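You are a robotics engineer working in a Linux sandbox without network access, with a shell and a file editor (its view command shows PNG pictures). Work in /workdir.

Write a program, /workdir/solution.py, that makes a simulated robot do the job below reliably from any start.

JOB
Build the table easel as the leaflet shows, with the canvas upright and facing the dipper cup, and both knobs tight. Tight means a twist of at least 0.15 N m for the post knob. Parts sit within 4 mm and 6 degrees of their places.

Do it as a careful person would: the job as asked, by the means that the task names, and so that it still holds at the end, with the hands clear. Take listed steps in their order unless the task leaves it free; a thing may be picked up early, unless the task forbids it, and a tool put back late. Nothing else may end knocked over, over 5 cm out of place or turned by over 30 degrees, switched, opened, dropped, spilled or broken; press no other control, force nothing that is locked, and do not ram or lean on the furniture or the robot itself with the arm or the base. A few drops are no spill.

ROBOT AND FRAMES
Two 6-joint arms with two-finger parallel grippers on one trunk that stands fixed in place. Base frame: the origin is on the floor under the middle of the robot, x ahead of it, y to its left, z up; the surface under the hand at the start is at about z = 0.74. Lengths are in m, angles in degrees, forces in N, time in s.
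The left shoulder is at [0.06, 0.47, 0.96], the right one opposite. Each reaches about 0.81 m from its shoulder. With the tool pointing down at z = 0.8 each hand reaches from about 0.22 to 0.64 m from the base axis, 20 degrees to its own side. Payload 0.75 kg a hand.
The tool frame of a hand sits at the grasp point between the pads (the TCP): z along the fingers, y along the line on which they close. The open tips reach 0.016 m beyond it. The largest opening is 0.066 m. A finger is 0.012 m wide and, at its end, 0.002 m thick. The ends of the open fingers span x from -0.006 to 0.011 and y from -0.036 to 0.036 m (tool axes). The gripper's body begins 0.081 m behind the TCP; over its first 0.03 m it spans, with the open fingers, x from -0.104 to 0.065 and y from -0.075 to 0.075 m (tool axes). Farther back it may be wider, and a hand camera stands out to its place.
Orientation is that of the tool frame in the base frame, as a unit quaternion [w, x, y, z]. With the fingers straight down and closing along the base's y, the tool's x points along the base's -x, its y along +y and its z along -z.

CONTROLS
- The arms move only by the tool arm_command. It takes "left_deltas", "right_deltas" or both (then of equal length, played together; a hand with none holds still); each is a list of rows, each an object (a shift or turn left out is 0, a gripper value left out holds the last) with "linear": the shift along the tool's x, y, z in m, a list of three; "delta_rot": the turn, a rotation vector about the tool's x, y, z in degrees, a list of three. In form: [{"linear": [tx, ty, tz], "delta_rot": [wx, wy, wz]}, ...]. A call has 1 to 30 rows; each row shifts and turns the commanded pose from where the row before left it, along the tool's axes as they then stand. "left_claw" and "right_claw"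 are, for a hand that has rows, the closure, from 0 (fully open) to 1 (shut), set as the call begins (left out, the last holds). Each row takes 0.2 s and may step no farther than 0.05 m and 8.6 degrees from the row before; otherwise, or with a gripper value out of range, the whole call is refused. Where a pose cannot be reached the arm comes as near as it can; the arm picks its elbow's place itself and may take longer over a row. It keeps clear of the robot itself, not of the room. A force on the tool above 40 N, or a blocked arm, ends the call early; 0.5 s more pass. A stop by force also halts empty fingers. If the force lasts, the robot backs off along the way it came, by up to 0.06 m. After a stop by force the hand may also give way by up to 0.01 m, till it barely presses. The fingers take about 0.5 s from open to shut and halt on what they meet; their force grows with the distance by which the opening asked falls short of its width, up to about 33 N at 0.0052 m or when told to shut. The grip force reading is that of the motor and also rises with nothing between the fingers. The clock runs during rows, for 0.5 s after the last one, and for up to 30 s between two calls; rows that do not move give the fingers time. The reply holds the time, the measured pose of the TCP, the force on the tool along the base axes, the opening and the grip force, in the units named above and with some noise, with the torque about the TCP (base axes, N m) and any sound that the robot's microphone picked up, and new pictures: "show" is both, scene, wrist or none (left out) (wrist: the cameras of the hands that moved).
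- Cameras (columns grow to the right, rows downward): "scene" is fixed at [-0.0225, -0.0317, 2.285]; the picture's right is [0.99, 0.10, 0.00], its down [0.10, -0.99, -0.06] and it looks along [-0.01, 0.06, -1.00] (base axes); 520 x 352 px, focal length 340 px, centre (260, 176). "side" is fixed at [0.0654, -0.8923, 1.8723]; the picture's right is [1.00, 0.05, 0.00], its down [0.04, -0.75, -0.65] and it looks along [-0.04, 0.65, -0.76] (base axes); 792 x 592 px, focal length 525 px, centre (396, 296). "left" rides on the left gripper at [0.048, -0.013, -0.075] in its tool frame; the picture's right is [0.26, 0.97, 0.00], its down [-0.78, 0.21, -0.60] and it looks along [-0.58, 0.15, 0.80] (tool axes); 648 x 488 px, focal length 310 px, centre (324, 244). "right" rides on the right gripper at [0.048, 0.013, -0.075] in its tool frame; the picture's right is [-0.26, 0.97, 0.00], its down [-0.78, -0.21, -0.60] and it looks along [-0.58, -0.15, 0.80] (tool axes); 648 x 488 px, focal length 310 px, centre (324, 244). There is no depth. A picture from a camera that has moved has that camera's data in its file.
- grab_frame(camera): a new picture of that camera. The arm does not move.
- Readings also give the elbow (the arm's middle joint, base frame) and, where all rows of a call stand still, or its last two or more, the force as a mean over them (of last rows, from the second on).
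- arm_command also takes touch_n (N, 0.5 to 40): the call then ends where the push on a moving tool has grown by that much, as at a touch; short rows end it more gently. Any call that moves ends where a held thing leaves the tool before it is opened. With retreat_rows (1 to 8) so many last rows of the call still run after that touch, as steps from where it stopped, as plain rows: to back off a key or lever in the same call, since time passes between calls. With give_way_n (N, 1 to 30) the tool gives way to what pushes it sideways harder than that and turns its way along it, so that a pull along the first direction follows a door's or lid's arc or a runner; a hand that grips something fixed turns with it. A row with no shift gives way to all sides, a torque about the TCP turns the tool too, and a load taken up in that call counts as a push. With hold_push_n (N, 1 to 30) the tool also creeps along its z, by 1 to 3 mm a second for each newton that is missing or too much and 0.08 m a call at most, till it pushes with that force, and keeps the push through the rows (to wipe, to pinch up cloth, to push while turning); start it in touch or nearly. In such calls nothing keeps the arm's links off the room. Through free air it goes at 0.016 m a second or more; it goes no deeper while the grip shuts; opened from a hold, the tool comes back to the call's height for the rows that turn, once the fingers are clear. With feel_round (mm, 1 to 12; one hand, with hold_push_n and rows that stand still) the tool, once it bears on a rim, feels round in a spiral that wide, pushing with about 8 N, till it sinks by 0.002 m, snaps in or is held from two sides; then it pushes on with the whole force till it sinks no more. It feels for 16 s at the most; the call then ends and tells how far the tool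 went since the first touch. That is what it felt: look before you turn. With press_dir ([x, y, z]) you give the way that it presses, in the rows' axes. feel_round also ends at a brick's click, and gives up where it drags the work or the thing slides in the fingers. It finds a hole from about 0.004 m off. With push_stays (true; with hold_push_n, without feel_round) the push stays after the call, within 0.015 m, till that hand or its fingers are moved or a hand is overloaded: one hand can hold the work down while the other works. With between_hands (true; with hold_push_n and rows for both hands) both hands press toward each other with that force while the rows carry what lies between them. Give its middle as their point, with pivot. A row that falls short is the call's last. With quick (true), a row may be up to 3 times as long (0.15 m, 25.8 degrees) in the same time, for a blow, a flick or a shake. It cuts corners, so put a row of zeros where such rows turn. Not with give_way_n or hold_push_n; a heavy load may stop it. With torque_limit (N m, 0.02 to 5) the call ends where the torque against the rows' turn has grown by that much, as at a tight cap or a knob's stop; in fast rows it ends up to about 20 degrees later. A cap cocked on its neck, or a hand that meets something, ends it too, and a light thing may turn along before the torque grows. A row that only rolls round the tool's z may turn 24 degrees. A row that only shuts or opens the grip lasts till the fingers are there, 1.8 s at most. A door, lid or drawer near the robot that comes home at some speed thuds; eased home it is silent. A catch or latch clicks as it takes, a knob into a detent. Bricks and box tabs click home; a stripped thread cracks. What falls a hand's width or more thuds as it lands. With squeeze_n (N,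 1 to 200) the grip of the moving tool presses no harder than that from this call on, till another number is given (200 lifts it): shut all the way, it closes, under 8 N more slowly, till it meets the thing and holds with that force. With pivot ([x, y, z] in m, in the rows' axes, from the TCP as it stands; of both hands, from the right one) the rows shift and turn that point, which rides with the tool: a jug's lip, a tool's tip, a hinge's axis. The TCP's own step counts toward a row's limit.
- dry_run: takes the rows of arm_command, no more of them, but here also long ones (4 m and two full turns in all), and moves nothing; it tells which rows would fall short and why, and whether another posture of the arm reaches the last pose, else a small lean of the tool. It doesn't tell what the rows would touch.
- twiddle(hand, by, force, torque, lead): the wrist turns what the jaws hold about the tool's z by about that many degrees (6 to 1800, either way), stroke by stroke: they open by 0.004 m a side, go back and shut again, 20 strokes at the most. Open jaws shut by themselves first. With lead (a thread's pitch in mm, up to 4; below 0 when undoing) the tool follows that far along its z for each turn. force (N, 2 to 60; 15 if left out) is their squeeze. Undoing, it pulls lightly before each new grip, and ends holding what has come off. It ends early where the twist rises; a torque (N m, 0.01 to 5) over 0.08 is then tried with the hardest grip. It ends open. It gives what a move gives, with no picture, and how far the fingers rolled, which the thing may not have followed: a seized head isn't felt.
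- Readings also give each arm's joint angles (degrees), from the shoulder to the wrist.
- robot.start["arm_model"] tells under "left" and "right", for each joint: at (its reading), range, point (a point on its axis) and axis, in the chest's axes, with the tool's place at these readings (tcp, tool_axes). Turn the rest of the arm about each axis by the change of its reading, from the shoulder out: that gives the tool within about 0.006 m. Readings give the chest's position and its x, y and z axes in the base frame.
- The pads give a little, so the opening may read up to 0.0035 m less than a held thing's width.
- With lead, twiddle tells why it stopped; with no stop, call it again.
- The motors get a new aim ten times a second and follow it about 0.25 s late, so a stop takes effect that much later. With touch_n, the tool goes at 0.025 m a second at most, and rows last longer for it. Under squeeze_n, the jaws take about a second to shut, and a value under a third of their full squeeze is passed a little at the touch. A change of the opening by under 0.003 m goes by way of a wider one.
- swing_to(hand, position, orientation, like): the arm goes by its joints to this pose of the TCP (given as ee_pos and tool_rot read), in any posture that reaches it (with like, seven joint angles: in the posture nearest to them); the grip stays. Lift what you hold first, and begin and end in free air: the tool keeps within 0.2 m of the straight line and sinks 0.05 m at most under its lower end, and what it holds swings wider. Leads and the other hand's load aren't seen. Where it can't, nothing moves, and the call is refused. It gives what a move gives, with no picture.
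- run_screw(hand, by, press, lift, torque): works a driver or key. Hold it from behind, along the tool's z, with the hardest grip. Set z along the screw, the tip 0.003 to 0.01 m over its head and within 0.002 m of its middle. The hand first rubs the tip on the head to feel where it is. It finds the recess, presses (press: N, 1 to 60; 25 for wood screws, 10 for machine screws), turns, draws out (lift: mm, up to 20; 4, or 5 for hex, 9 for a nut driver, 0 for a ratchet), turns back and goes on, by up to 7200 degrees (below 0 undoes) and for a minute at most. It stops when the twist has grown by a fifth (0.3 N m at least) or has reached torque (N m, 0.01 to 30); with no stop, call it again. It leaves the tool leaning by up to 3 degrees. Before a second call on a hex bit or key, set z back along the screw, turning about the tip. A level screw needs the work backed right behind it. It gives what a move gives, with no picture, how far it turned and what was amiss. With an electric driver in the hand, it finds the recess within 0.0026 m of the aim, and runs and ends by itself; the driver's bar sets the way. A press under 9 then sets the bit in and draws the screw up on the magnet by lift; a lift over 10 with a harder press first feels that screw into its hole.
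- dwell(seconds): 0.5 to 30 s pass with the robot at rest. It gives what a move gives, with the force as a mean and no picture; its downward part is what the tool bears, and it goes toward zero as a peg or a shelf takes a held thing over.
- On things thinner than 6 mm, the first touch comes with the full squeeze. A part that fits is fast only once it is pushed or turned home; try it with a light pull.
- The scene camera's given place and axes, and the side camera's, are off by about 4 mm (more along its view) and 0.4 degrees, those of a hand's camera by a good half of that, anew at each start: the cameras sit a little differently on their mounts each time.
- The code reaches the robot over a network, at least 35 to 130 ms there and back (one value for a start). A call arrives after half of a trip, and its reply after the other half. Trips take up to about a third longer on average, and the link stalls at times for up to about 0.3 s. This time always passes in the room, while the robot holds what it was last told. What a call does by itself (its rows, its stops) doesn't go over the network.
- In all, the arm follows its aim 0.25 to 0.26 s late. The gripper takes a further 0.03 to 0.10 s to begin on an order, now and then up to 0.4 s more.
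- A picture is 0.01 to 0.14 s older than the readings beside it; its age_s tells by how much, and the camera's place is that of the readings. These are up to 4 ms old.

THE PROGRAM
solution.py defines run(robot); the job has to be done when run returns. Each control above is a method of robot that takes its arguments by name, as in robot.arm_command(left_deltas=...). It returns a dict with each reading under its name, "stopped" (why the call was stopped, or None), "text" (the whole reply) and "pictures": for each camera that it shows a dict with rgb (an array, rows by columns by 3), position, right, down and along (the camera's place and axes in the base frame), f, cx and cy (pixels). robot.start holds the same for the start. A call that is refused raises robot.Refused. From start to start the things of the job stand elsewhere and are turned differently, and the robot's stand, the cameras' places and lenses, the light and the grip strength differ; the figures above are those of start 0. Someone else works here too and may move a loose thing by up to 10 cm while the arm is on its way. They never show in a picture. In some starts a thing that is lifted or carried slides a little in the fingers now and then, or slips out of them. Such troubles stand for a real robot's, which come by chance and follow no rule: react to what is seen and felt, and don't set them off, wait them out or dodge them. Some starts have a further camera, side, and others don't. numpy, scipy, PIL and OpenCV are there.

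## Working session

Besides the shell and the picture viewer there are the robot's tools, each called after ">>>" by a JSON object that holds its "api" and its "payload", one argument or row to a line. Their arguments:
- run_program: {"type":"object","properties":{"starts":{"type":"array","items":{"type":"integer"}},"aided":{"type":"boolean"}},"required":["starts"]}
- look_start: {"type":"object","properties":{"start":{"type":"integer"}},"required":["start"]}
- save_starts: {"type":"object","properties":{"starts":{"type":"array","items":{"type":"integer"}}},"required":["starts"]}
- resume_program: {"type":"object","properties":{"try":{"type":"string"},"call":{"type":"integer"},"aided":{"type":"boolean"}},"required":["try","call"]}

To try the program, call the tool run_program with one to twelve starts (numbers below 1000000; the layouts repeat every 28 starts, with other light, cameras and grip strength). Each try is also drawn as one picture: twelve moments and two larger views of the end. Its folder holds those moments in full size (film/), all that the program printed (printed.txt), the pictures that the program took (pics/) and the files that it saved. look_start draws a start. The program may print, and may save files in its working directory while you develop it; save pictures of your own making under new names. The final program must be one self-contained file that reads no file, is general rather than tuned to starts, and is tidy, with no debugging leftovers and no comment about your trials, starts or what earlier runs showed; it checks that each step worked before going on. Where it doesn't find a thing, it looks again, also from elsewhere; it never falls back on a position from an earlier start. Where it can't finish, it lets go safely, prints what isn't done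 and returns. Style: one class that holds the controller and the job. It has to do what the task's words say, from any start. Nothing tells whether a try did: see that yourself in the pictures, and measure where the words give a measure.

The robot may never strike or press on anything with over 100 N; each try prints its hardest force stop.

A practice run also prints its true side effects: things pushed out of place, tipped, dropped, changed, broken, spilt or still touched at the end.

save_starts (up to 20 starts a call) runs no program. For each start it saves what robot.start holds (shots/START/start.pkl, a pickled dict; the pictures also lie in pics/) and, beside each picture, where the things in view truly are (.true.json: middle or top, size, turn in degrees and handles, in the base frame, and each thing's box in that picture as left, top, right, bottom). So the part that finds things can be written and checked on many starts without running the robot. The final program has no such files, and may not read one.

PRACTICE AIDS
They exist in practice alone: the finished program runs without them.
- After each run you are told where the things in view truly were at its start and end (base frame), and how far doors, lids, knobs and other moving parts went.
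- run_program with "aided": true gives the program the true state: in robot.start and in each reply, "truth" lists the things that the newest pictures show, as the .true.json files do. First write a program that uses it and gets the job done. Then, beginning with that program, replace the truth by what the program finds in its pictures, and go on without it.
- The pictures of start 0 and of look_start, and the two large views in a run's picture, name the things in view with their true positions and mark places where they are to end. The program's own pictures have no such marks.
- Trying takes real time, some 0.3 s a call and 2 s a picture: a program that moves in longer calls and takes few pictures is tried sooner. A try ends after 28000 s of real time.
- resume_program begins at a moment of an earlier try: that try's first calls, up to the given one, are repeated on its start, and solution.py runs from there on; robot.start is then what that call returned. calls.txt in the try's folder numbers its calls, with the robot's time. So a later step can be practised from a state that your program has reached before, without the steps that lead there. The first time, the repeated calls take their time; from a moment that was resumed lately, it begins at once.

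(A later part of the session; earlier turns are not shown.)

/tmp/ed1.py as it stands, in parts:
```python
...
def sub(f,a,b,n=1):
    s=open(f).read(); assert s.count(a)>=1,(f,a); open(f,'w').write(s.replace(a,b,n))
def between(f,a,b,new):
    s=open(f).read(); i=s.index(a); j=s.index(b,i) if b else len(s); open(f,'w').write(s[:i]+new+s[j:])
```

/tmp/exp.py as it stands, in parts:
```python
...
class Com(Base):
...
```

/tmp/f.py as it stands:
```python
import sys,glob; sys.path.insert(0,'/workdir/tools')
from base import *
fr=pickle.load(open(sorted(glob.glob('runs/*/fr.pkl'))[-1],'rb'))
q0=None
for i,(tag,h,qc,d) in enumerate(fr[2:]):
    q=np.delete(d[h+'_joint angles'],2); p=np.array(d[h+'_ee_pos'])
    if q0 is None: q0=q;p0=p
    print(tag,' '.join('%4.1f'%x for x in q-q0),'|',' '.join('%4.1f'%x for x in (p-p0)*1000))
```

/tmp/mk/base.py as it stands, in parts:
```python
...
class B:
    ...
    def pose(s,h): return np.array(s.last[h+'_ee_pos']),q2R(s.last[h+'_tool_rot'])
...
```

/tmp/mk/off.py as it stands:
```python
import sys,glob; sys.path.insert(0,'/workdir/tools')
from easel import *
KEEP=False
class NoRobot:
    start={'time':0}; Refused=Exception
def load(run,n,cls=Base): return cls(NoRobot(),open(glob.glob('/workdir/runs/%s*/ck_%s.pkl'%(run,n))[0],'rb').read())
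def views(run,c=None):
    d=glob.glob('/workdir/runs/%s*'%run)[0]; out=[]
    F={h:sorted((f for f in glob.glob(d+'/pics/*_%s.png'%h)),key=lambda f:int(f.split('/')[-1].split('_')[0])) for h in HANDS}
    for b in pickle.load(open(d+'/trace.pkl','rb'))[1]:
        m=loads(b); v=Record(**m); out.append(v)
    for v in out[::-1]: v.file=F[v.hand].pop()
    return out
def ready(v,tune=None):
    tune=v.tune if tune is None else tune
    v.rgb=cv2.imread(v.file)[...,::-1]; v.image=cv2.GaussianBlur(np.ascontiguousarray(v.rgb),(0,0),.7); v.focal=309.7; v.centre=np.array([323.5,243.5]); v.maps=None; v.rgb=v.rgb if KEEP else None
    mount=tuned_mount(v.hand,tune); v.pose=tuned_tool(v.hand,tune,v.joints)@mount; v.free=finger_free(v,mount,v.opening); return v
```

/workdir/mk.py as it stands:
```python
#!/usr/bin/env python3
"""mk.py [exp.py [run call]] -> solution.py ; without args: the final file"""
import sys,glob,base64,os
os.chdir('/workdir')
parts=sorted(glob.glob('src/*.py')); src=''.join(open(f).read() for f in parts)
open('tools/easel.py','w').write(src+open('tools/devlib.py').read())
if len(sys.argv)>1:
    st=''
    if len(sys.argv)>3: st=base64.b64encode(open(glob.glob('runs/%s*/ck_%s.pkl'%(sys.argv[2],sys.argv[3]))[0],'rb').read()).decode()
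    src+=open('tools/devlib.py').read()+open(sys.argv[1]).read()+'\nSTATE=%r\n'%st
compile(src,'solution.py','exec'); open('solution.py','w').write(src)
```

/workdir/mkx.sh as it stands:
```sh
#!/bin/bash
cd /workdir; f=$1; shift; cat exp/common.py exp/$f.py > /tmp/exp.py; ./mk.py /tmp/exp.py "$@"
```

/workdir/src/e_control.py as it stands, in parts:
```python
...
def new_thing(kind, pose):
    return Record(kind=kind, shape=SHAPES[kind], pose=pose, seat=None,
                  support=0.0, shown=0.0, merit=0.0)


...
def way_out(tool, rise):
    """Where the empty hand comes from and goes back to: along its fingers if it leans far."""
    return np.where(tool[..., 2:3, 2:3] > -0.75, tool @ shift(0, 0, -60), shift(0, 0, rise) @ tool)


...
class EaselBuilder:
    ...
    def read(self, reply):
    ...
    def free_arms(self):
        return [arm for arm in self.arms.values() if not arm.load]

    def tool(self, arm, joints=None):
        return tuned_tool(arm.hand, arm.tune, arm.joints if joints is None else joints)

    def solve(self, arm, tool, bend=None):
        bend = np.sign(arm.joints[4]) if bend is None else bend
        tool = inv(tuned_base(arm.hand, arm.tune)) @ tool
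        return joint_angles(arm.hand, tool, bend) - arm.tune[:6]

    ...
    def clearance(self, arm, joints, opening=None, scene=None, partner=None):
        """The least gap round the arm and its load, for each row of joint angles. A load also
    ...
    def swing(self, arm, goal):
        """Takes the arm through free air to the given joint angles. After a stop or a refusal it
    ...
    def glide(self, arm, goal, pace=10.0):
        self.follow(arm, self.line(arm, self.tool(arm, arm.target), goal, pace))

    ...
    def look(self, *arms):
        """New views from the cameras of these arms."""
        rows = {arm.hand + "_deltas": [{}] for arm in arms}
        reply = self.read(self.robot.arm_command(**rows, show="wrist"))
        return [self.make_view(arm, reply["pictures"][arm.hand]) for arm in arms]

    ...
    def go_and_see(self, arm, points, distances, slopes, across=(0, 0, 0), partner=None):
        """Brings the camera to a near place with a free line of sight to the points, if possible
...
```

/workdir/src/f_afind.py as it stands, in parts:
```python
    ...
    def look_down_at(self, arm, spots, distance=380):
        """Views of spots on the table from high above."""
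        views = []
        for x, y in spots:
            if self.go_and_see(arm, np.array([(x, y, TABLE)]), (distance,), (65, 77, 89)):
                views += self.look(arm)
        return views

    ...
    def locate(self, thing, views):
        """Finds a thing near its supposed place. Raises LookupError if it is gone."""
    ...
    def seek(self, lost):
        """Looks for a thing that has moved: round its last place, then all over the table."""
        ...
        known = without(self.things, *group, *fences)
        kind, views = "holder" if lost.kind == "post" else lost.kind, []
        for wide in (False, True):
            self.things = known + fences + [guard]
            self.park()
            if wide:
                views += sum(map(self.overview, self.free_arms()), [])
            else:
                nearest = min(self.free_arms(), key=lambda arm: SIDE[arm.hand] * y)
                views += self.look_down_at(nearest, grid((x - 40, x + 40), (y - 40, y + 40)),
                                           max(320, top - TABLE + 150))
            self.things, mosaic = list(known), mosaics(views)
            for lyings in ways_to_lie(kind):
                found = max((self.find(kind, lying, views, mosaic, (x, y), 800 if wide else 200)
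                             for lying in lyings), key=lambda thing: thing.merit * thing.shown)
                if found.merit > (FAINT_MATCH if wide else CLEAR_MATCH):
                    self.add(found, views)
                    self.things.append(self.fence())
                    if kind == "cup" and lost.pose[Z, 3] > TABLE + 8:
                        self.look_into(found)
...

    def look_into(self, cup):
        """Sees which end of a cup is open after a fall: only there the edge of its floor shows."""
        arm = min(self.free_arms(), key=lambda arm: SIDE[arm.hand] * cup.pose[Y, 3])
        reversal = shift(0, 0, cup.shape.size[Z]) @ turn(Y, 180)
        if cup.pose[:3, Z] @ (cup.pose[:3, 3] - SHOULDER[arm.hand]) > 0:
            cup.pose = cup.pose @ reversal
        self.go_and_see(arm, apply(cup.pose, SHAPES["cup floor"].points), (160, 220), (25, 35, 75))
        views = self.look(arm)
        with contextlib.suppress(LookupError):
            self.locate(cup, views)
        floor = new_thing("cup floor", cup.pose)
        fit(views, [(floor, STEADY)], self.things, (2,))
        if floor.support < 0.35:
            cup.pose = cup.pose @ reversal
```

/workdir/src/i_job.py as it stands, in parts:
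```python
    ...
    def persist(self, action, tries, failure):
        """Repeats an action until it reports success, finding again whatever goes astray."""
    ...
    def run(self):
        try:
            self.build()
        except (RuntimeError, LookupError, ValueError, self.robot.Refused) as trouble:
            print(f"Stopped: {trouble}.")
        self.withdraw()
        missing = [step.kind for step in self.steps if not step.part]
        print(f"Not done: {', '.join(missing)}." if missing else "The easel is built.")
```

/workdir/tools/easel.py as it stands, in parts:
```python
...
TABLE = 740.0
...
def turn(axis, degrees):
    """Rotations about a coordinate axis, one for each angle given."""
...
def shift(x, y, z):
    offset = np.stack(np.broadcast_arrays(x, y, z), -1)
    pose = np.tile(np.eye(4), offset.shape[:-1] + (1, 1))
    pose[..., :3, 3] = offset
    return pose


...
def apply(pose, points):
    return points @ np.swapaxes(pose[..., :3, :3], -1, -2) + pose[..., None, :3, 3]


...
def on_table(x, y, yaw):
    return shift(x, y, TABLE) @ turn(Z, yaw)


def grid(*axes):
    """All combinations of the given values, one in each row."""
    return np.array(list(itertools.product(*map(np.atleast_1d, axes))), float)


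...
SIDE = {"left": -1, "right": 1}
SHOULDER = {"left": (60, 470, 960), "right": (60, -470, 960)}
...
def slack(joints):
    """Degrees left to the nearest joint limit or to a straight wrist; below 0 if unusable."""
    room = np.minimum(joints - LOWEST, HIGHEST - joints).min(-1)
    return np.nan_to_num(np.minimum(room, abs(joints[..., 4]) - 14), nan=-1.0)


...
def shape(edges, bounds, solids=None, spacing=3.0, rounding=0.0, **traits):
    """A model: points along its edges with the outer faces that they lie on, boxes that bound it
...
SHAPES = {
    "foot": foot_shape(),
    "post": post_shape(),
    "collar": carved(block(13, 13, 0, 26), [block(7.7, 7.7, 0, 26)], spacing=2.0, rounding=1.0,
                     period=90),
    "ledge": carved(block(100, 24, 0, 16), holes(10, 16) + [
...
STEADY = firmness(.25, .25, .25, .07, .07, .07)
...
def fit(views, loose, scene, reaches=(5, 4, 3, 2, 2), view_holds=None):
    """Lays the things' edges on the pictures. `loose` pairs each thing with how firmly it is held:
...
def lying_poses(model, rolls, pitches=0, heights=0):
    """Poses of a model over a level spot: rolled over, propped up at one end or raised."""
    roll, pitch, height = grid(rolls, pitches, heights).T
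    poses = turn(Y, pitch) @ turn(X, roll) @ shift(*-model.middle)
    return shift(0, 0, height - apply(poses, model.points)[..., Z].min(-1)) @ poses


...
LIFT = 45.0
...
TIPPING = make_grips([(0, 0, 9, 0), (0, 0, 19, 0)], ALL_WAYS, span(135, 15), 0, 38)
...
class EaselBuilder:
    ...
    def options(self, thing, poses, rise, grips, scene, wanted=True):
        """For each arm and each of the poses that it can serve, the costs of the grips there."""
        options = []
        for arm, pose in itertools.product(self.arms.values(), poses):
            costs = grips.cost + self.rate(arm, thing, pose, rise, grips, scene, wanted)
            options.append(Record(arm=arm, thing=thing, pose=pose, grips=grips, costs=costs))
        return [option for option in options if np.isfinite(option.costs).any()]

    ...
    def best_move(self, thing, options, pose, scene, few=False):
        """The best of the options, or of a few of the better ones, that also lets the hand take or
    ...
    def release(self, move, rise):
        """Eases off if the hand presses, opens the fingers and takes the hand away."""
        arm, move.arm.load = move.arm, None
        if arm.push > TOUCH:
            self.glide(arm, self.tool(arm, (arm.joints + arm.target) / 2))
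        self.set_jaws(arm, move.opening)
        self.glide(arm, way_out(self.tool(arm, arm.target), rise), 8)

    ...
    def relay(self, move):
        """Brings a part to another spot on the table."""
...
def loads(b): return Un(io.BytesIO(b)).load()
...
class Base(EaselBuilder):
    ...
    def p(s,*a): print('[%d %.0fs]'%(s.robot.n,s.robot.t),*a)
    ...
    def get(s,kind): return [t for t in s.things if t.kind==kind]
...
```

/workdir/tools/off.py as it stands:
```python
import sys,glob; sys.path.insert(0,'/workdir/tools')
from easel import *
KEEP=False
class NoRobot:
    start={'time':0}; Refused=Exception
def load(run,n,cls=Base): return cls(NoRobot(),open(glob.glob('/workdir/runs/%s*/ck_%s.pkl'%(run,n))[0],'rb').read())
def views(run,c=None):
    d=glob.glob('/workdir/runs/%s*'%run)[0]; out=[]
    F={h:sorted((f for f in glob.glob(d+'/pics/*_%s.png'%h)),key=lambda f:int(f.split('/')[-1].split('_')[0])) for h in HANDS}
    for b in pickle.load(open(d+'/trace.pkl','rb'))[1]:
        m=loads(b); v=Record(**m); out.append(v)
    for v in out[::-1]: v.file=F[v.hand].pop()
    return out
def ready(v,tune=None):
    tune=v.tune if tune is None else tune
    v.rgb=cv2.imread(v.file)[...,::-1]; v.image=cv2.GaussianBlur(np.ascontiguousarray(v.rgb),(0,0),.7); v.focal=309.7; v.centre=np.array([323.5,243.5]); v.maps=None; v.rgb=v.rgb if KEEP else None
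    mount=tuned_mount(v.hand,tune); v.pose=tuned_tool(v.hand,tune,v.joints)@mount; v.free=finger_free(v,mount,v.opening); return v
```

```bash
cd /workdir && cat > /tmp/e5.py <<'EOF'
exec(open('/tmp/ed1.py').read())
between('src/f_afind.py','''    def look_into(self, cup):''',None,'''    def look_into(self, cup):
        """Sees which end of a cup is open after a fall: only there the edge of its floor shows."""
        arm, reversal = self.nearest_arm(cup), shift(0, 0, cup.shape.size[Z]) @ turn(Y, 180)
        if cup.pose[:3, Z] @ (cup.pose[:3, 3] - SHOULDER[arm.hand]) > 0:
            cup.pose = cup.pose @ reversal
        self.go_and_see(arm, apply(cup.pose, SHAPES["cup floor"].points), (160, 220), (25, 35, 75))
        views, cup.pose = self.look(arm), cup.pose @ reversal
        self.locate(cup, views)
        facing, floor = (new_thing(kind, cup.pose @ reversal) for kind in ("cup", "cup floor"))
        fit(views, [(floor, STEADY)], [facing], (3, 2))
        if floor.support > 0.35:
            cup.pose = facing.pose
''')
sub('src/f_afind.py','''                nearest = min(self.free_arms(), key=lambda arm: SIDE[arm.hand] * y)
                views += self.look_down_at(nearest, grid((x - 40, x + 40), (y - 40, y + 40)),
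                                           max(320, top - TABLE + 150))
''','''                spots, distance = grid((x - 40, x + 40), (y - 40, y + 40)), top - TABLE + 150
                views += self.look_down_at(self.nearest_arm(lost), spots, max(320, distance))
''')
sub('src/e_control.py','''    def tool(self, arm, joints=None):''','''    def nearest_arm(self, thing):
        return min(self.free_arms(), key=lambda arm: SIDE[arm.hand] * thing.pose[Y, 3])

    def tool(self, arm, joints=None):''')
sub('src/i_job.py','''print(f"Stopped: {trouble}.")''','''print("Stopped:", *trouble.args[:1])''')
EOF
python3 /tmp/e5.py; tail -c 200 src/f_afind.py; head -c 100 src/f_plan.py
cat > exp/cupz.py <<'EOF'
class Dev(Com):
    drops=0
    def mount(s,step,move):
        if s.drops>=NDROP: return Com.mount(s,step,move)
        s.drops+=1; arm=move.arm; r=s.rng; cup=move.thing; ly=lying_poses(cup.shape,90)[0]
        for _ in range(5000):
            P=shift(0,0,4)@on_table(r.uniform(330,560),r.uniform(170,380)*-SIDE[arm.hand],r.uniform(0,360))@ly@turn(Z,r.uniform(0,360))
            q=s.solve(arm,np.array([P@move.grip,shift(0,0,45)@P@move.grip,way_out(P@move.grip,45)]))
            if slack(q).min()>5 and s.clearance(arm,q).min()>1.5: break
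        s.swing(arm,q[1]); s.glide(arm,P@move.grip,5); s.p('DROP',s.drops,P[:3,2]); s.release(move,45)
        raise LookupError('dropped',cup)
    def main(s):
        s.rng=np.random.default_rng(SEED); s.seek(s.get('cup')[0])
        s.persist(functools.partial(s.advance,s.steps[-1]),40,'cup'); s.run()
NDROP=9; SEED=3
EOF
./mkx.sh cupz 049_start274 814
```

```text
r = (new_thing(kind, cup.pose @ reversal) for kind in ("cup", "cup floor"))
        fit(views, [(floor, STEADY)], [facing], (3, 2))
        if floor.support > 0.35:
            cup.pose = facing.pose

    # ------------------------------------------------------------ choosing grips

    def rate(sel
```

>>> {"api": "resume_program", "payload": {
  "try": "049_start274",
  "call": 814,
  "aided": true
}}

```text
start 274: the program ran to its end; ended at 1394 s after 26 calls; force stops 0; side effects: ea cup is still touched; picture: runs/053_start274/film.png
truly, at the start (base frame, m): easel foot middle [0.475, 0.129, 0.759], turned 179.0 degrees; easel post middle [0.691, 0.274, 0.851], turned -80.0 degrees; square collar middle [0.572, 0.342, 0.753], turned -49.0 degrees; easel post middle [0.704, 0.205, 0.851], turned -80.0 degrees; square collar middle [0.605, 0.257, 0.753], turned -124.0 degrees; grooved ledge middle [0.405, 0.371, 0.748], turned -83.0 degrees; landscape canvas middle [0.478, -0.051, 0.791], turned -92.0 degrees; clamp bar middle [0.392, -0.097, 0.748], turned -96.0 degrees; head rail middle [0.297, -0.162, 0.746], turned -81.0 degrees; dipper cup middle [0.314, 0.304, 0.754], turned -69.0 degrees; post knob middle [0.665, 0.088, 0.748], turned -171.0 degrees; post knob middle [0.626, -0.061, 0.748], turned -141.0 degrees; canvas rest middle [0.478, -0.051, 0.748],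 turned -92.0 degrees; post holder middle [0.698, 0.239, 0.753], turned -80.0 degrees; long frame moulding middle [0.47, 0.691, 0.751], turned -2.0 degrees
truly, at the end (base frame, m): easel foot middle [0.347, 0.007, 0.759], turned -92.0 degrees; easel post middle [0.367, -0.074, 0.855], turned 177.0 degrees; square collar middle [0.371, 0.086, 0.791], turned -2.0 degrees; easel post middle [0.371, 0.086, 0.855], turned 177.0 degrees; square collar middle [0.366, -0.074, 0.791], turned -92.0 degrees; grooved ledge middle [0.359, 0.006, 0.812], turned -92.0 degrees; landscape canvas middle [0.369, 0.006, 0.86], turned -91.0 degrees; clamp bar middle [0.369, 0.006, 0.909], turned -92.0 degrees; head rail middle [0.369, 0.007, 0.942], turned -91.0 degrees; dipper cup middle [0.28, 0.233, 0.799], turned -61.0 degrees; post knob middle [0.371, 0.086, 0.956], turned -125.0 degrees; post knob middle [0.367, -0.074, 0.956], turned 34.0 degrees; canvas rest middle [0.478, -0.051, 0.748], turned -92.0 degrees; post holder middle [0.695, 0.241, 0.753], turned -80.0 degrees
Traceback (most recent call last):
```

```bash
cd /workdir; ./lg 053 274 | grep -v "CK \|settled\|  foot \|  hold\|  at \|  grip\|dropped"
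```

```text
[827 1373s] find cup [281. 230. 740.] 14 m 0.68 s 0.92/138 err 3/2 
[829 1376s]   locate cup [ 0.1  0.7 -0.1 -2.4] sup 0.82/29 err 28/4
[829 1376s] INTO floor 0.86/12 roll -0.0 axis [-0.  0.  1.]
    truth dipper cup [0.28, 0.233, 0.754] -63.0 0 [0.74, 0.768] 
[829 1376s] take cup left cost 14 tilt 30 [281. 231. 740.] final
[835 1385s]   locate cup [ 1.3 -0.7  0.6  0.4] sup 0.86/54 err 4/5
    raise RuntimeError(f"the {arm.hand} arm found no free way")
RuntimeError: the left arm found no free way
real 26 s cpu 5
```

```bash
cd /workdir && cat > exp/cupz.py <<'EOF'
class Dev(Com):
    def main(s):
        r=np.random.default_rng(SEED); s.seek(s.get('cup')[0]); ly=lying_poses(SHAPES['cup'],90)[0]
        for k in range(NDROP):
            cup=s.get('cup')[0]; taking=s.options(cup,[cup.pose],LIFT,TIPPING,s.things)
            for _ in range(300):
                P=on_table(r.uniform(330,600),r.uniform(170,380),r.uniform(0,360))@ly@turn(Z,15*r.integers(24))
                m=s.best_move(cup,taking,P,s.things)
                if m: break
            m.goal=P; m.final=False; s.p('DROP',k,P[:3,2])
            try: s.relay(m)
            except LookupError as e: s.p('lost',e.args[0])
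            cup.pose=shift(*r.uniform(-90,90,2),150)@cup.pose; s.seek(cup)
        s.run()
NDROP=7; SEED=3
EOF
./mkx.sh cupz 049_start274 814
```

```text
(no output)
```

>>> {"api": "resume_program", "payload": {
  "try": "049_start274",
  "call": 814,
  "aided": true
}}

```text
start 274: the program ran to its end; ended at 2539 s after 662 calls; force stops 8, the hardest at 40 N; side effects: none; picture: runs/054_start274/film.png
truly, at the start (base frame, m): easel foot middle [0.475, 0.129, 0.759], turned 179.0 degrees; easel post middle [0.691, 0.274, 0.851], turned -80.0 degrees; square collar middle [0.572, 0.342, 0.753], turned -49.0 degrees; easel post middle [0.704, 0.205, 0.851], turned -80.0 degrees; square collar middle [0.605, 0.257, 0.753], turned -124.0 degrees; grooved ledge middle [0.405, 0.371, 0.748], turned -83.0 degrees; landscape canvas middle [0.478, -0.051, 0.791], turned -92.0 degrees; clamp bar middle [0.392, -0.097, 0.748], turned -96.0 degrees; head rail middle [0.297, -0.162, 0.746], turned -81.0 degrees; dipper cup middle [0.314, 0.304, 0.754], turned -69.0 degrees; post knob middle [0.665, 0.088, 0.748], turned -171.0 degrees; post knob middle [0.626, -0.061, 0.748], turned -141.0 degrees; canvas rest middle [0.478, -0.051, 0.748], turned -92.0 degrees; post holder middle [0.698, 0.239, 0.753], turned -80.0 degrees; long frame moulding middle [0.47, 0.691, 0.751], turned -2.0 degrees
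truly, at the end (base frame, m): easel foot middle [0.35, 0.006, 0.759], turned -93.0 degrees; easel post middle [0.368, -0.075, 0.855], turned 177.0 degrees; square collar middle [0.376, 0.084, 0.791], turned -4.0 degrees; easel post middle [0.376, 0.085, 0.855], turned 176.0 degrees; square collar middle [0.368, -0.075, 0.791], turned -93.0 degrees; grooved ledge middle [0.362, 0.005, 0.812], turned -93.0 degrees; landscape canvas middle [0.372, 0.006, 0.86], turned -93.0 degrees; clamp bar middle [0.372, 0.005, 0.909], turned -93.0 degrees; head rail middle [0.373, 0.005, 0.942], turned -93.0 degrees; dipper cup middle [0.307, 0.009, 0.766], turned -54.0 degrees; post knob middle [0.376, 0.085, 0.956], turned -126.0 degrees; post knob middle [0.368, -0.074, 0.956], turned 33.0 degrees
   STOPPED 1150 arm_command stopped in row 12 (left hand): the force on the tool passed its limit at 40 N (the
   STOPPED 1152 arm_command stopped in row 12 (left hand): the force on the tool passed its limit at 40 N (the
   STOPPED 1160 arm_command stopped in row 12 (left hand): the force on the tool passed its limit at 40 N (the
   STOPPED 1161 arm_command stopped in row 12 (left hand): the force on the tool passed its limit at 40 N (the
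   STOPPED 1181 arm_command stopped in row 13 (left hand): the force on the tool passed its limit at 40 N (the
   STOPPED 1190 arm_command stopped in row 12 (left hand): the force on the tool passed its limit at 40 N (the
   STOPPED 1200 arm_command stopped in row 14 (left hand): the force on the tool passed its limit at 40 N (the
   STOPPED 1210 arm_command stopped in row 13 (left hand): the force on the tool passed its limit at 40 N (the
Looking again: the cup is not where it was.
   STOPPED 1455 swing_to stopped (left hand): the held thing left the tool; the commanded pose is now the meas
The easel is built.
```

```bash
cd /workdir; ./lg 054 274 | grep -v "CK \|settled\|  foot \|  hold\|  at \|  grip\|dropped"
```

```text
[827 1373s] find cup [553. 223. 740.] 12 m 0.30 s 0.73/181 err 7/6 
[830 1377s]   locate cup [ 0.9  0.1 -0.1 -2.6] sup 0.64/28 err 29/3
[830 1377s] INTO floor 0.04/12 roll -180.0 axis [-0. -0. -1.]
    truth dipper cup [0.551, 0.23, 0.754] -102.0 180 [0.74, 0.768] 
[830 1377s] DROP 0 [0.98 0.21 0.  ]
[830 1377s] take cup left cost 84 tilt -45 [552. 223. 768.] [515.54 367.83]
[836 1385s]   locate cup [-1.8  0.2  0.3  1.2] sup 0.78/43 err 29/5
[854 1419s]   locate cup [ 0.  -1.9  1.2 -0. ] sup 0.52/43 err 11/1
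[868 1433s] find cup [525. 382. 740.] 13 m 0.04 s 0.27/171 err 6/0 
[868 1433s] find cup [543. 375. 759.] -78 m 0.33 s 0.74/154 err 18/2 roll 90 pitch -0
[873 1443s]   locate cup [ 0.4  0.7  2.1 -0. ] sup 0.78/30 err 11/1
[873 1443s] INTO floor 0.01/9 roll 90.0 axis [ 0.98  0.21 -0.  ]
    truth dipper cup [0.525, 0.379, 0.759] 103.0 90 [0.732, 0.786] 
[873 1443s] DROP 1 [0.95 0.3  0.  ]
[873 1443s] take cup left cost 90 tilt 90 [517. 370. 760.] [372.58 298.15]
[879 1450s]   locate cup [-0.1  0.2 -2.3 -0. ] sup 0.45/39 err 12/1
[895 1476s]   locate cup [ 5.   3.1 -0.8  0. ] sup 0.55/39 err 12/3
[908 1489s] find cup [384. 319. 740.] 11 m 0.09 s 0.37/218 err 10/7 
[908 1489s] find cup [397. 311. 759.] -73 m 0.65 s 0.94/77 err 16/2 roll 90 pitch 0
[913 1496s]   locate cup [ 1.7  0.3  2.7 -0. ] sup 0.68/30 err 10/4
[913 1496s] INTO floor 0.03/9 roll 90.0 axis [0.97 0.25 0.  ]
    truth dipper cup [0.38, 0.311, 0.759] 108.0 90 [0.738, 0.78] 
[913 1496s] DROP 2 [-0.84  0.55  0.  ]
[913 1496s] take cup left cost 36 tilt -90 [372. 305. 759.] [400.76 336.6 ]
[920 1506s]   locate cup [-1.6 -0.  -2.4  0. ] sup 0.90/61 err 12/2
[935 1529s]   locate cup [-1.8 -0.1 -1.9 -0. ] sup 0.73/61 err 21/1
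[946 1541s] find cup [395. 354. 740.] 11 m 0.05 s 0.28/242 err 10/2 
[946 1541s] find cup [403. 336. 759.] -123 m 0.45 s 0.80/109 err 21/1 roll 90 pitch 0
[951 1550s]   locate cup [ 1.8 -0.3  2.4  0. ] sup 0.73/36 err 9/2
[951 1550s] INTO floor 0.44/7 roll 90.0 axis [-0.83  0.56  0.  ]
    truth dipper cup [0.388, 0.348, 0.759] -122.0 90 [0.738, 0.78] 
[951 1550s] DROP 3 [-0.97  0.26  0.  ]
[951 1550s] take cup left cost 36 tilt -90 [405. 336. 759.] [572.87 369.06]
[957 1558s]   locate cup [ 0.4 -0.   2.3 -0. ] sup 0.73/60 err 21/1
[972 1580s]   locate cup [-3.2 -0.2 -1.  -0. ] sup 0.73/61 err 22/1
[986 1594s] find cup [563. 375. 740.] 12 m 0.05 s 0.31/216 err 10/4 
[986 1594s] find cup [548. 379. 758.] 75 m 0.31 s 0.77/124 err 10/1 roll 90 pitch 0
[991 1603s]   locate cup [ 1.5  0.2  2.9 -0. ] sup 0.91/30 err 8/2
[991 1603s] INTO floor 0.51/9 roll 90.0 axis [-0.96  0.28 -0.  ]
    truth dipper cup [0.557, 0.382, 0.759] -104.0 90 [0.738, 0.78] 
[991 1603s] DROP 4 [-0.87  0.49  0.  ]
[991 1603s] take cup left cost 69 tilt -90 [578. 372. 759.] [501.45 303.79]
[997 1610s]   locate cup [ 1.  -0.2  3.1  0. ] sup 0.78/58 err 22/1
[1012 1634s]   locate cup [ 4.5 -1.4  2.3 -0. ] sup 0.68/60 err 19/2
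[1024 1646s] find cup [487. 317. 740.] 13 m 0.06 s 0.32/144 err 7/4 
[1024 1646s] find cup [479. 298. 759.] 150 m 0.13 s 0.46/64 err 18/2 roll 90 pitch -0
[1047 1676s] find cup [583. 660. 740.] 0 m 0.08 s 0.48/39 err 279/1 
[1047 1676s] find cup [497. 300. 759.] -119 m 0.41 s 0.85/217 err 19/1 roll 90 pitch -0
[1051 1684s]   locate cup [ 0.2 -0.6  3.2  0. ] sup 0.81/30 err 11/0
[1051 1684s] INTO floor 0.21/9 roll 90.0 axis [ 0.88 -0.47  0.  ]
    truth dipper cup [0.482, 0.313, 0.759] -118.0 90 [0.739, 0.779] 
[1051 1684s] DROP 5 [-1.    0.05  0.  ]
[1051 1684s] take cup left cost 30 tilt 75 [475. 313. 758.] [486.47 212.33]
[1057 1692s]   locate cup [0. 0. 0. 0.] sup 0.38/30 err 11/0
[1057 1692s] lost the cup is not where it was
[1071 1706s] find cup [485. 307. 740.] 10 m 0.08 s 0.41/218 err 8/7 
[1071 1706s] find cup [497. 300. 758.] -119 m 0.55 s 0.92/175 err 19/1 roll 90 pitch -0
[1076 1715s]   locate cup [0.4 0.3 2.1 0. ] sup 0.83/30 err 11/0
[1076 1715s] INTO floor 0.33/10 roll 90.0 axis [ 0.88 -0.47 -0.  ]
    truth dipper cup [0.482, 0.313, 0.759] -118.0 90 [0.739, 0.779] 
[1076 1715s] DROP 6 [-1.    0.04  0.  ]
[1076 1715s] take cup left cost 30 tilt 75 [475. 313. 759.] [592.78 287.68]
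[1082 1723s]   locate cup [0. 0. 0. 0.] sup 0.33/22 err 11/0
[1082 1723s] lost the cup is not where it was
[1097 1738s] find cup [486. 308. 740.] 13 m 0.06 s 0.36/185 err 8/4 
[1097 1738s] find cup [497. 300. 759.] -119 m 0.48 s 0.91/160 err 20/1 roll 90 pitch -0
[1102 1747s]   locate cup [0.7 0.1 0.8 0. ] sup 0.74/30 err 12/0
[1102 1747s] INTO floor 0.52/10 roll 90.0 axis [-0.88  0.47 -0.  ]
    truth dipper cup [0.482, 0.313, 0.759] -118.0 90 [0.739, 0.779] 
[1102 1747s] take cup left cost 32 tilt 40 [498. 301. 759.] final
[1108 1757s]   locate cup [ 0.7 -0.  -0.1 -0. ] sup 0.78/63 err 20/1
[1130 1799s]   h 11.6 [ 2.1 -4.3  0. ] [-4.7, 10.9, 15.9]
[1130 1799s]   RUB 2.5
[1131 1806s]   h 11.5 [ 2.2 -4.2  0. ] [-4.0, 6.8, 14.0]
[1131 1806s]   RUB 5
[1132 1812s]   h 11.6 [ 2.  -4.2  0. ] [0.1, -1.2, 9.0]
[1133 1812s]   h 15.6 [10.9 -5.5  0.1] [0.6, -1.1, 8.4]
[1133 1812s]   LOWER cup False
[1140 1830s]   h 15.1 [ 1.6 -4.   0. ] [-5.9, 15.7, 24.4]
[1140 1830s]   RUB 2.5
[1141 1836s]   h 15.1 [ 1.8 -3.9  0. ] [-6.7, 13.5, 25.2]
[1141 1836s]   RUB 5
[1142 1843s]   h 15.1 [ 1.7 -3.9  0. ] [-2.3, 3.7, 16.0]
[1143 1843s]   h 13.6 [ 1.1 -4.4 -0.6] [-1.9, 3.5, 17.0]
[1143 1843s]   LOWER cup False
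   STOPPED 1150 arm_command stopped in row 12 (left hand): the force on the tool passed its limit at 40 N (the readings are from after the stop); the commanded pose is now the measured one
[1150 1861s]   h 16.2 [-0.3 -0.6 -0.3] [-1.3, 2.2, 4.4]
[1150 1861s]   RUB 2.5
[1151 1867s]   h 16.0 [ 0.8 -0.8 -0.2] [-9.5, 14.1, 29.4]
[1151 1867s]   RUB 5
   STOPPED 1152 arm_command stopped in row 12 (left hand): the force on the tool passed its limit at 40 N (the readings are from after the stop); the commanded pose is now the measured one
[1152 1870s]   h 15.8 [ 1.4 -0.8 -0.5] [-0.9, 2.8, 5.2]
[1153 1871s]   h 17.7 [ 5.2  1.8 -6. ] [-1.4, 1.1, 4.0]
[1153 1871s]   LOWER cup False
   STOPPED 1160 arm_command stopped in row 12 (left hand): the force on the tool passed its limit at 40 N (the readings are from after the stop); the commanded pose is now the measured one
[1160 1889s]   h 17.7 [-0.8 -0.4 -1. ] [-1.7, 2.3, 5.2]
[1160 1889s]   RUB 2.5
   STOPPED 1161 arm_command stopped in row 12 (left hand): the force on the tool passed its limit at 40 N (the readings are from after the stop); the commanded pose is now the measured one
[1161 1892s]   h 17.9 [ 1.4 -2.6 -0.7] [-1.4, 2.4, 3.8]
[1161 1892s]   RUB 5
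[1162 1893s]   h 18.0 [ 1.5 -2.8 -0.6] [-8.0, 11.8, 24.6]
[1163 1894s]   h 17.9 [ 1.2  0.3 -0.4] [-6.7, 10.7, 25.1]
[1163 1894s]   LOWER cup False
[1170 1911s]   h 11.0 [ 3.1  0.  -1.1] [-8.4, 14.5, 30.0]
[1170 1911s]   RUB 2.5
[1171 1917s]   h 11.2 [ 3.5 -1.  -0.9] [-5.4, 4.0, 27.6]
[1171 1917s]   RUB 5
[1172 1923s]   h 11.0 [ 3.7 -0.7 -0.6] [-2.4, 1.5, 14.3]
[1173 1924s]   h 22.6 [ 0.6 -0.6 -1.7] [-1.9, 1.7, 14.3]
[1173 1924s]   LOWER cup False
[1180 1942s]   h 20.7 [-0.1  4.5 -1.3] [-11.4, 23.6, 28.0]
[1180 1942s]   RUB 2.5
   STOPPED 1181 arm_command stopped in row 13 (left hand): the force on the tool passed its limit at 40 N (the readings are from after the stop); the commanded pose is now the measured one
[1181 1945s]   h 21.5 [ 0.7  2.1 -1.8] [-0.3, 1.2, 1.8]
[1181 1945s]   RUB 5
[1182 1946s]   h 20.7 [ 1.4  0.3 -0.3] [-5.6, 11.8, 18.4]
[1183 1947s]   h 19.8 [-6.6  0.3 -0. ] [-5.9, 12.2, 18.5]
[1183 1947s]   LOWER cup False
   STOPPED 1190 arm_command stopped in row 12 (left hand): the force on the tool passed its limit at 40 N (the readings are from after the stop); the commanded pose is now the measured one
[1190 1964s]   h 21.4 [-5.2  1.6 -0.7] [-2.5, 4.0, 5.3]
[1190 1964s]   RUB 2.5
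[1191 1965s]   h 21.0 [-3.  -1.7 -0. ] [-11.5, 18.1, 23.5]
[1191 1965s]   RUB 5
[1192 1967s]   h 21.2 [-2.8 -2.1 -0. ] [-4.0, 10.3, 20.2]
[1193 1968s]   h 15.6 [ 2.2 -3.  -5. ] [-5.6, 10.4, 20.0]
[1193 1968s]   LOWER cup False
   STOPPED 1200 arm_command stopped in row 14 (left hand): the force on the tool passed its limit at 40 N (the readings are from after the stop); the commanded pose is now the measured one
[1200 1986s]   h 17.7 [ 6.8  0.3 -3.9] [-2.2, 0.8, 3.8]
[1200 1986s]   RUB 2.5
[1201 1992s]   h 17.4 [ 7.8  0.3 -0. ] [-6.7, 13.7, 31.0]
[1201 1992s]   RUB 5
[1202 1998s]   h 17.7 [ 6.9  0.4 -0. ] [-5.1, 8.9, 18.3]
[1203 1999s]   h 24.5 [12.9  2.7  0.1] [-3.6, 8.1, 17.3]
[1203 1999s]   LOWER cup False
   STOPPED 1210 arm_command stopped in row 13 (left hand): the force on the tool passed its limit at 40 N (the readings are from after the stop); the commanded pose is now the measured one
[1210 2017s]   h 18.2 [ 3.7 -2.6 -0. ] [-2.2, 2.8, 4.4]
[1210 2017s]   RUB 2.5
[1211 2024s]   h 18.2 [ 5.  -5.5  0. ] [-6.8, 11.0, 27.9]
[1211 2024s]   RUB 5
[1212 2030s]   h 17.8 [ 5.  -5.7  0. ] [-4.0, 9.7, 21.9]
[1213 2030s]   h 25.6 [11.9 -2.4 -1.9] [-5.4, 10.1, 22.5]
[1213 2030s]   LOWER cup False
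[1220 2047s]   h 20.3 [ 9.1 10.4 -1.3] [-2.4, 9.2, 13.5]
[1220 2047s]   RUB 2.5
[1221 2053s]   h 20.1 [ 7.4  7.8 -1.6] [-0.1, -5.5, 2.3]
[1221 2053s]   RUB 5
[1222 2059s]   h 19.7 [ 6.5  5.7 -1.3] [0.7, -7.4, 1.8]
[1223 2060s]   h 22.6 [ 3.3 -5.1 -0.2] [1.1, -6.3, 1.5]
[1223 2060s]   LOWER cup False
[1245 2089s] find foot [349.   2. 740.] -94 m 0.29 s 0.87/173 err 4/2 
[1261 2108s] find foot [349.   2. 740.] -93 m 0.30 s 0.84/324 err 3/1 
    truth easel foot [0.351, 0.006, 0.759] -93.0 0 [0.74, 0.778] 
[1282 2147s]   h 18.6 [3.2 1.  0. ] [-1.1, 8.8, 10.0]
[1282 2147s]   RUB 2.5
[1283 2149s]   h 18.6 [ 3.1  1.  -0. ] [2.7, -4.2, -1.9]
[1283 2149s]   RUB 5
[1284 2151s]   h 27.8 [ 0.1  0.  -0. ] [0.1, -5.1, -3.1]
[1285 2152s]   h 27.8 [ 0.5 -1.4 -1.8] [1.3, -4.7, -3.7]
[1285 2152s]   LOWER cup False
[1292 2169s]   h 20.1 [ 1.3  0.3 -0.7] [-1.3, 6.7, 5.0]
[1292 2169s]   RUB 2.5
[1293 2175s]   h 20.1 [ 1.8 -0.2 -0.4] [-0.6, -1.0, 6.0]
[1293 2175s]   RUB 5
[1294 2181s]   h 20.3 [ 1.7 -0.6 -0.6] [0.8, -4.7, -3.9]
[1295 2182s]   h 21.4 [3.4 2.4 0. ] [1.7, -4.6, -3.3]
[1295 2182s]   LOWER cup False
[1302 2199s]   h 23.4 [ 2.  -2.3 -0.6] [-3.2, 7.9, 10.9]
[1302 2199s]   RUB 2.5
[1303 2205s]   h 20.7 [ 4.1  0.  -0.7] [-1.2, 2.7, 9.2]
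[1303 2205s]   RUB 5
[1304 2212s]   h 20.6 [ 4.   0.4 -0.9] [0.1, 0.9, 1.5]
[1305 2212s]   h 25.1 [-1.5  1.  -6.4] [-1.0, 0.7, 1.4]
[1305 2212s]   LOWER cup False
[1312 2230s]   h 21.3 [ 3.5 -1.5 -0.7] [0.2, 1.9, 1.3]
[1312 2230s]   RUB 2.5
[1313 2236s]   h 18.4 [ 1.9  0.4 -0.6] [-0.9, -1.8, 0.3]
[1313 2236s]   RUB 5
[1314 2242s]   h 19.9 [ 3.7  0.3 -0.6] [0.2, -4.3, -3.9]
[1315 2243s]   h 22.9 [ 8.9  0.2 -1.3] [1.4, -5.3, -3.6]
[1315 2243s]   LOWER cup False
[1322 2260s]   h 22.8 [ 2.1 -3.  -0.6] [-3.9, 6.9, 11.3]
[1322 2260s]   RUB 2.5
[1323 2266s]   h 19.8 [ 1.1  0.3 -0.8] [-5.1, 13.6, 11.6]
[1323 2266s]   RUB 5
[1324 2273s]   h 19.6 [ 1.4 -1.  -0.9] [-1.4, -1.7, -0.6]
[1325 2273s]   h 20.1 [2.4 0.4 0. ] [0.5, -1.4, -1.4]
[1325 2273s]   LOWER cup False
[1332 2290s]   h 22.1 [ 3.9 -3.4 -0.7] [-3.6, 8.6, 11.3]
[1332 2290s]   RUB 2.5
[1333 2296s]   h 19.7 [ 3.8 -0.1 -0.8] [-3.5, 10.0, 12.0]
[1333 2296s]   RUB 5
[1334 2303s]   h 19.5 [ 3.5 -0.4 -0.9] [-1.0, 0.6, 4.0]
[1335 2303s]   h 26.6 [0.8 1.5 0. ] [-0.8, 0.3, 1.6]
[1335 2303s]   LOWER cup False
[1342 2321s]   h 21.9 [ 1.1 -4.  -0.7] [-2.4, 7.6, 9.6]
[1342 2321s]   RUB 2.5
[1343 2327s]   h 21.6 [ 0.3 -3.9 -0.7] [-2.1, 2.5, 10.5]
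[1343 2327s]   RUB 5
[1344 2333s]   h 18.4 [ 4.6  0.8 -0.9] [0.3, 0.4, 3.9]
[1345 2334s]   h 27.9 [ 6.6  0.4 -2.8] [0.7, 0.3, 1.1]
[1345 2334s]   LOWER cup False
[1352 2349s]   h 32.6 [ 4.9  0.2 -1. ] [0.7, 3.2, 2.7]
[1352 2349s]   RUB 2.5
[1353 2351s]   h 33.8 [ 4.8  1.5 -1. ] [2.7, -5.6, -3.1]
[1353 2351s]   RUB 5
[1354 2353s]   h 51.4 [ 4.8  2.3 -0.9] [1.7, 0.1, -0.5]
[1355 2354s]   h 47.4 [-2.1  1.2 -3.3] [2.6, -0.2, -0.8]
[1355 2354s]   LOWER cup False
[1362 2371s]   h 42.9 [-1.9 -5.6 -0.9] [0.3, 0.7, 1.1]
[1362 2371s]   RUB 2.5
[1363 2375s]   h 45.0 [-1.7  0.9 -1.1] [-0.4, 2.1, -0.7]
[1363 2375s]   RUB 5
[1364 2377s]   h 51.6 [-1.6  2.4 -1. ] [0.6, 1.2, -1.2]
[1365 2378s]   h 50.8 [-4.8  2.  -1. ] [0.7, 3.0, -1.3]
[1365 2378s]   LOWER cup False
[1372 2395s]   h 46.4 [-1.9  5.2 -0.9] [-1.0, 2.8, 0.9]
[1372 2395s]   RUB 2.5
[1373 2401s]   h 48.0 [-1.4  3.8 -0.9] [1.2, -4.8, -2.0]
[1373 2401s]   RUB 5
[1374 2408s]   h 47.4 [-0.9  4.2 -0.9] [2.2, -6.1, -2.6]
[1375 2408s]   h 48.0 [-1.2  5.1 -2.1] [1.6, -5.3, -2.6]
[1375 2408s]   LOWER cup False
[1399 2439s] find foot [347.   1. 740.] -94 m 0.29 s 0.87/170 err 4/1 
[1415 2458s] find foot [347.   2. 740.] -94 m 0.30 s 0.85/310 err 4/1 
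    truth easel foot [0.35, 0.006, 0.759] -93.0 0 [0.74, 0.778] 
[1425 2472s]   locate cup [ 0.  0.  0. -0.] sup 0.13/63 err 10/2
Looking again: the cup is not where it was.
[1437 2486s] find cup [522. 283. 740.] 13 m 0.66 s 0.91/210 err 8/6 
[1439 2489s]   locate cup [-0.   0.5  0.2  0.5] sup 0.81/28 err 29/5
[1439 2489s] INTO floor 0.86/12 roll -0.0 axis [-0. -0.  1.]
    truth dipper cup [0.519, 0.29, 0.754] -128.0 0 [0.74, 0.768] 
[1439 2489s] take cup left cost 13 tilt 30 [522. 283. 740.] final
[1445 2497s]   locate cup [-0.1 -1.2 -0.2 -0. ] sup 0.78/56 err 8/5
   STOPPED 1455 swing_to stopped (left hand): the held thing left the tool; the commanded pose is now the measured one
[1468 2529s] calib 31 med 1.4 max 2.6 [1.  1.7]
The easel is built.
real 1429 s cpu 77
```

```bash
cd /workdir && ./lg 054 274 1102 1143 | cut -c1-170; ./st 054_start274 | cut -c200-420; ./st 054_start274 1108 1051 1121 1124 1133 2>&1 | tail -1; cp view/a.png view/b.png
```

```text
[1102 1747s]   locate cup [0.7 0.1 0.8 0. ] sup 0.74/30 err 12/0
[1102 1747s] INTO floor 0.52/10 roll 90.0 axis [-0.88  0.47 -0.  ]
    truth dipper cup [0.482, 0.313, 0.759] -118.0 90 [0.739, 0.779] 
[1102 1747s] CK step cup rss 209 cpu 29
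[1102 1747s] take cup left cost 32 tilt 40 [498. 301. 759.] final
[1108 1757s]   locate cup [ 0.7 -0.  -0.1 -0. ] sup 0.78/63 err 20/1
[1111 1763s]   settled in 1 [-0.3 -0.5  0.1]
[1112 1765s]   grip 36.8 24.5 [-0.1 -1.9  0.2  0.  -0.2 -0.1]
[1123 1782s]   foot 0.6 2.3 0.4 0.5 0.1 -1.4 | foot 0.75/161 post 0.71/6 post 0.00/0 knob 0.00/0 cup 0.54/35 
[1123 1782s]   foot 0.0 -0.0 -0.2 -0.3 0.0 0.0 | foot 0.75/161 post 0.70/6 post 0.00/0 knob 0.00/0 cup 0.72/50 
[1123 1782s]   hold [-0.3 -3.3 10.1 11.1 -0.1 -0. ] 2
[1126 1787s]   foot -0.5 0.0 -0.4 0.0 -0.0 -0.0 | foot 0.78/121 post 0.65/6 post 0.51/2 knob 0.00/0 cup 0.21/49 
[1126 1787s]   foot 0.1 -0.0 0.1 0.1 -0.1 -0.0 | foot 0.77/123 post 0.65/6 post 0.50/2 knob 0.00/0 cup 0.20/46 
[1126 1787s]   hold [ 0.4 -2.2  0.9 -3.5 -0.   0. ] 2
[1129 1796s]   settled in 3 [ 0.3  0.3 10.2  0.3  0.2 10.1  0.3  0.3 10.3  0.3  0.2 10.2]
[1130 1799s]   h 11.6 [ 2.1 -4.3  0. ] [-4.7, 10.9, 15.9]
[1130 1799s]   RUB 2.5
[1131 1806s]   h 11.5 [ 2.2 -4.2  0. ] [-4.0, 6.8, 14.0]
[1131 1806s]   RUB 5
[1132 1812s]   h 11.6 [ 2.  -4.2  0. ] [0.1, -1.2, 9.0]
[1133 1812s]   foot 0.4 0.1 0.1 0.0 -0.0 -0.1 | foot 0.77/98 post 0.65/5 post 0.48/2 knob 0.00/0 cup 0.28/57 
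[1133 1812s]   foot 0.0 -0.0 -0.5 -0.0 0.0 -0.0 | foot 0.78/99 post 0.65/5 post 0.48/2 knob 0.00/0 cup 0.30/60 
[1133 1812s]   hold [-1.2 -9.1  2.4 -3.6  0.3 -0.2] 2
[1133 1812s]   h 15.6 [10.9 -5.5  0.1] [0.6, -1.1, 8.4]
[1133 1812s]   LOWER cup False
[1135 1815s]   foot 0.2 0.1 0.2 0.0 0.1 0.1 | foot 0.74/99 post 0.64/6 post 0.65/4 knob 0.00/0 cup 0.33/58 
[1135 1815s]   foot 0.0 -0.1 -0.1 -0.0 -0.0 -0.0 | foot 0.74/101 post 0.65/6 post 0.65/4 knob 0.00/0 cup 0.43/55 
[1135 1815s]   hold [ 0.9  3.7  2.8 -0.9 -0.4  0.2] 2
[1139 1827s]   settled in 4 [-0.8  0.3  6.  -0.8  0.3  5.9 -0.9  0.3  6.  -0.9  0.3  6. ]
[1140 1830s]   h 15.1 [ 1.6 -4.   0. ] [-5.9, 15.7, 24.4]
[1140 1830s]   RUB 2.5
[1141 1836s]   h 15.1 [ 1.8 -3.9  0. ] [-6.7, 13.5, 25.2]
[1141 1836s]   RUB 5
[1142 1843s]   h 15.1 [ 1.7 -3.9  0. ] [-2.3, 3.7, 16.0]
[1143 1843s]   foot -0.3 0.2 0.6 0.0 -0.0 -0.0 | foot 0.75/94 post 0.64/5 post 0.48/2 knob 0.00/0 cup 0.36/55 
[1143 1843s]   foot 0.2 0.1 -0.3 0.0 0.0 0.0 | foot 0.73/93 post 0.62/5 post 0.45/2 knob 0.00/0 cup 0.34/55 
[1143 1843s]   hold [-0.3  0.4 -1.3  2.   0.1 -0.1] 2
[1143 1843s]   h 13.6 [ 1.1 -4.4 -0.6] [-1.9, 3.5, 17.0]
[1143 1843s]   LOWER cup False
, '1213', '1215', '1223', '1274', '1277', '1285', '1287', '1295', '1297', '1305', '1307', '1315', '1317', '1325', '1327', '1335', '1337', '1345', '1347', '1355', '1357', '1365', '1367', '1375', '1425', '1439', '1445', '14
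IndexError: list index out of rangecp: cannot stat 'view/a.png': No such file or directory
```

```bash
cd /workdir && ./st 054_start274 1108 1051 1123 1126; cp view/a.png view/b.png; ./py - <<'EOF'
from off import *
L=pickle.load(open('runs/054_start274/trace.pkl','rb'))
for b in L[1]:
    m=loads(b)
    if 1100<m['n']<1150 and m['hand']=='left': print(m['n'],[(t['centre'],t['tilt']) for t in m['truth'] if 'cup' in t['name']],[(apply(p,np.array([[0,0,14.]])).round(1),np.degrees(np.arccos(p[2,2])).round(0)) for k,p in m['things'] if k=='cup'],m['opening'])
EOF
```

```text
1102 [([0.482, 0.313, 0.759], 90)] [(array([[484.6, 306.6, 759. ]]), np.float64(90.0))] 52.3
1108 [([0.482, 0.313, 0.759], 90)] [(array([[485.7, 307.1, 759.1]]), np.float64(90.0))] 52.3
1123 [([0.31, 0.009, 0.806], 40)] [(array([[298.1,   6.8, 807.2]]), np.float64(0.0))] 36.1
1126 [([0.31, 0.006, 0.774], 52)] [(array([[301.7,   3.7, 784. ]]), np.float64(1.0))] 36.1
1133 [([0.307, 0.004, 0.774], 55)] [(array([[302.5,   1.5, 776.8]]), np.float64(2.0))] 36.4
1135 [([0.296, 0.009, 0.776], 50)] [(array([[299.5,   5.5, 781.1]]), np.float64(0.0))] 36.4
1143 [([0.302, 0.004, 0.774], 49)] [(array([[302.2,   1.1, 779.8]]), np.float64(2.0))] 36.4
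1145 [([0.299, 0.008, 0.776], 50)] [(array([[299.5,   5.4, 779.9]]), np.float64(0.0))] 36.4
```

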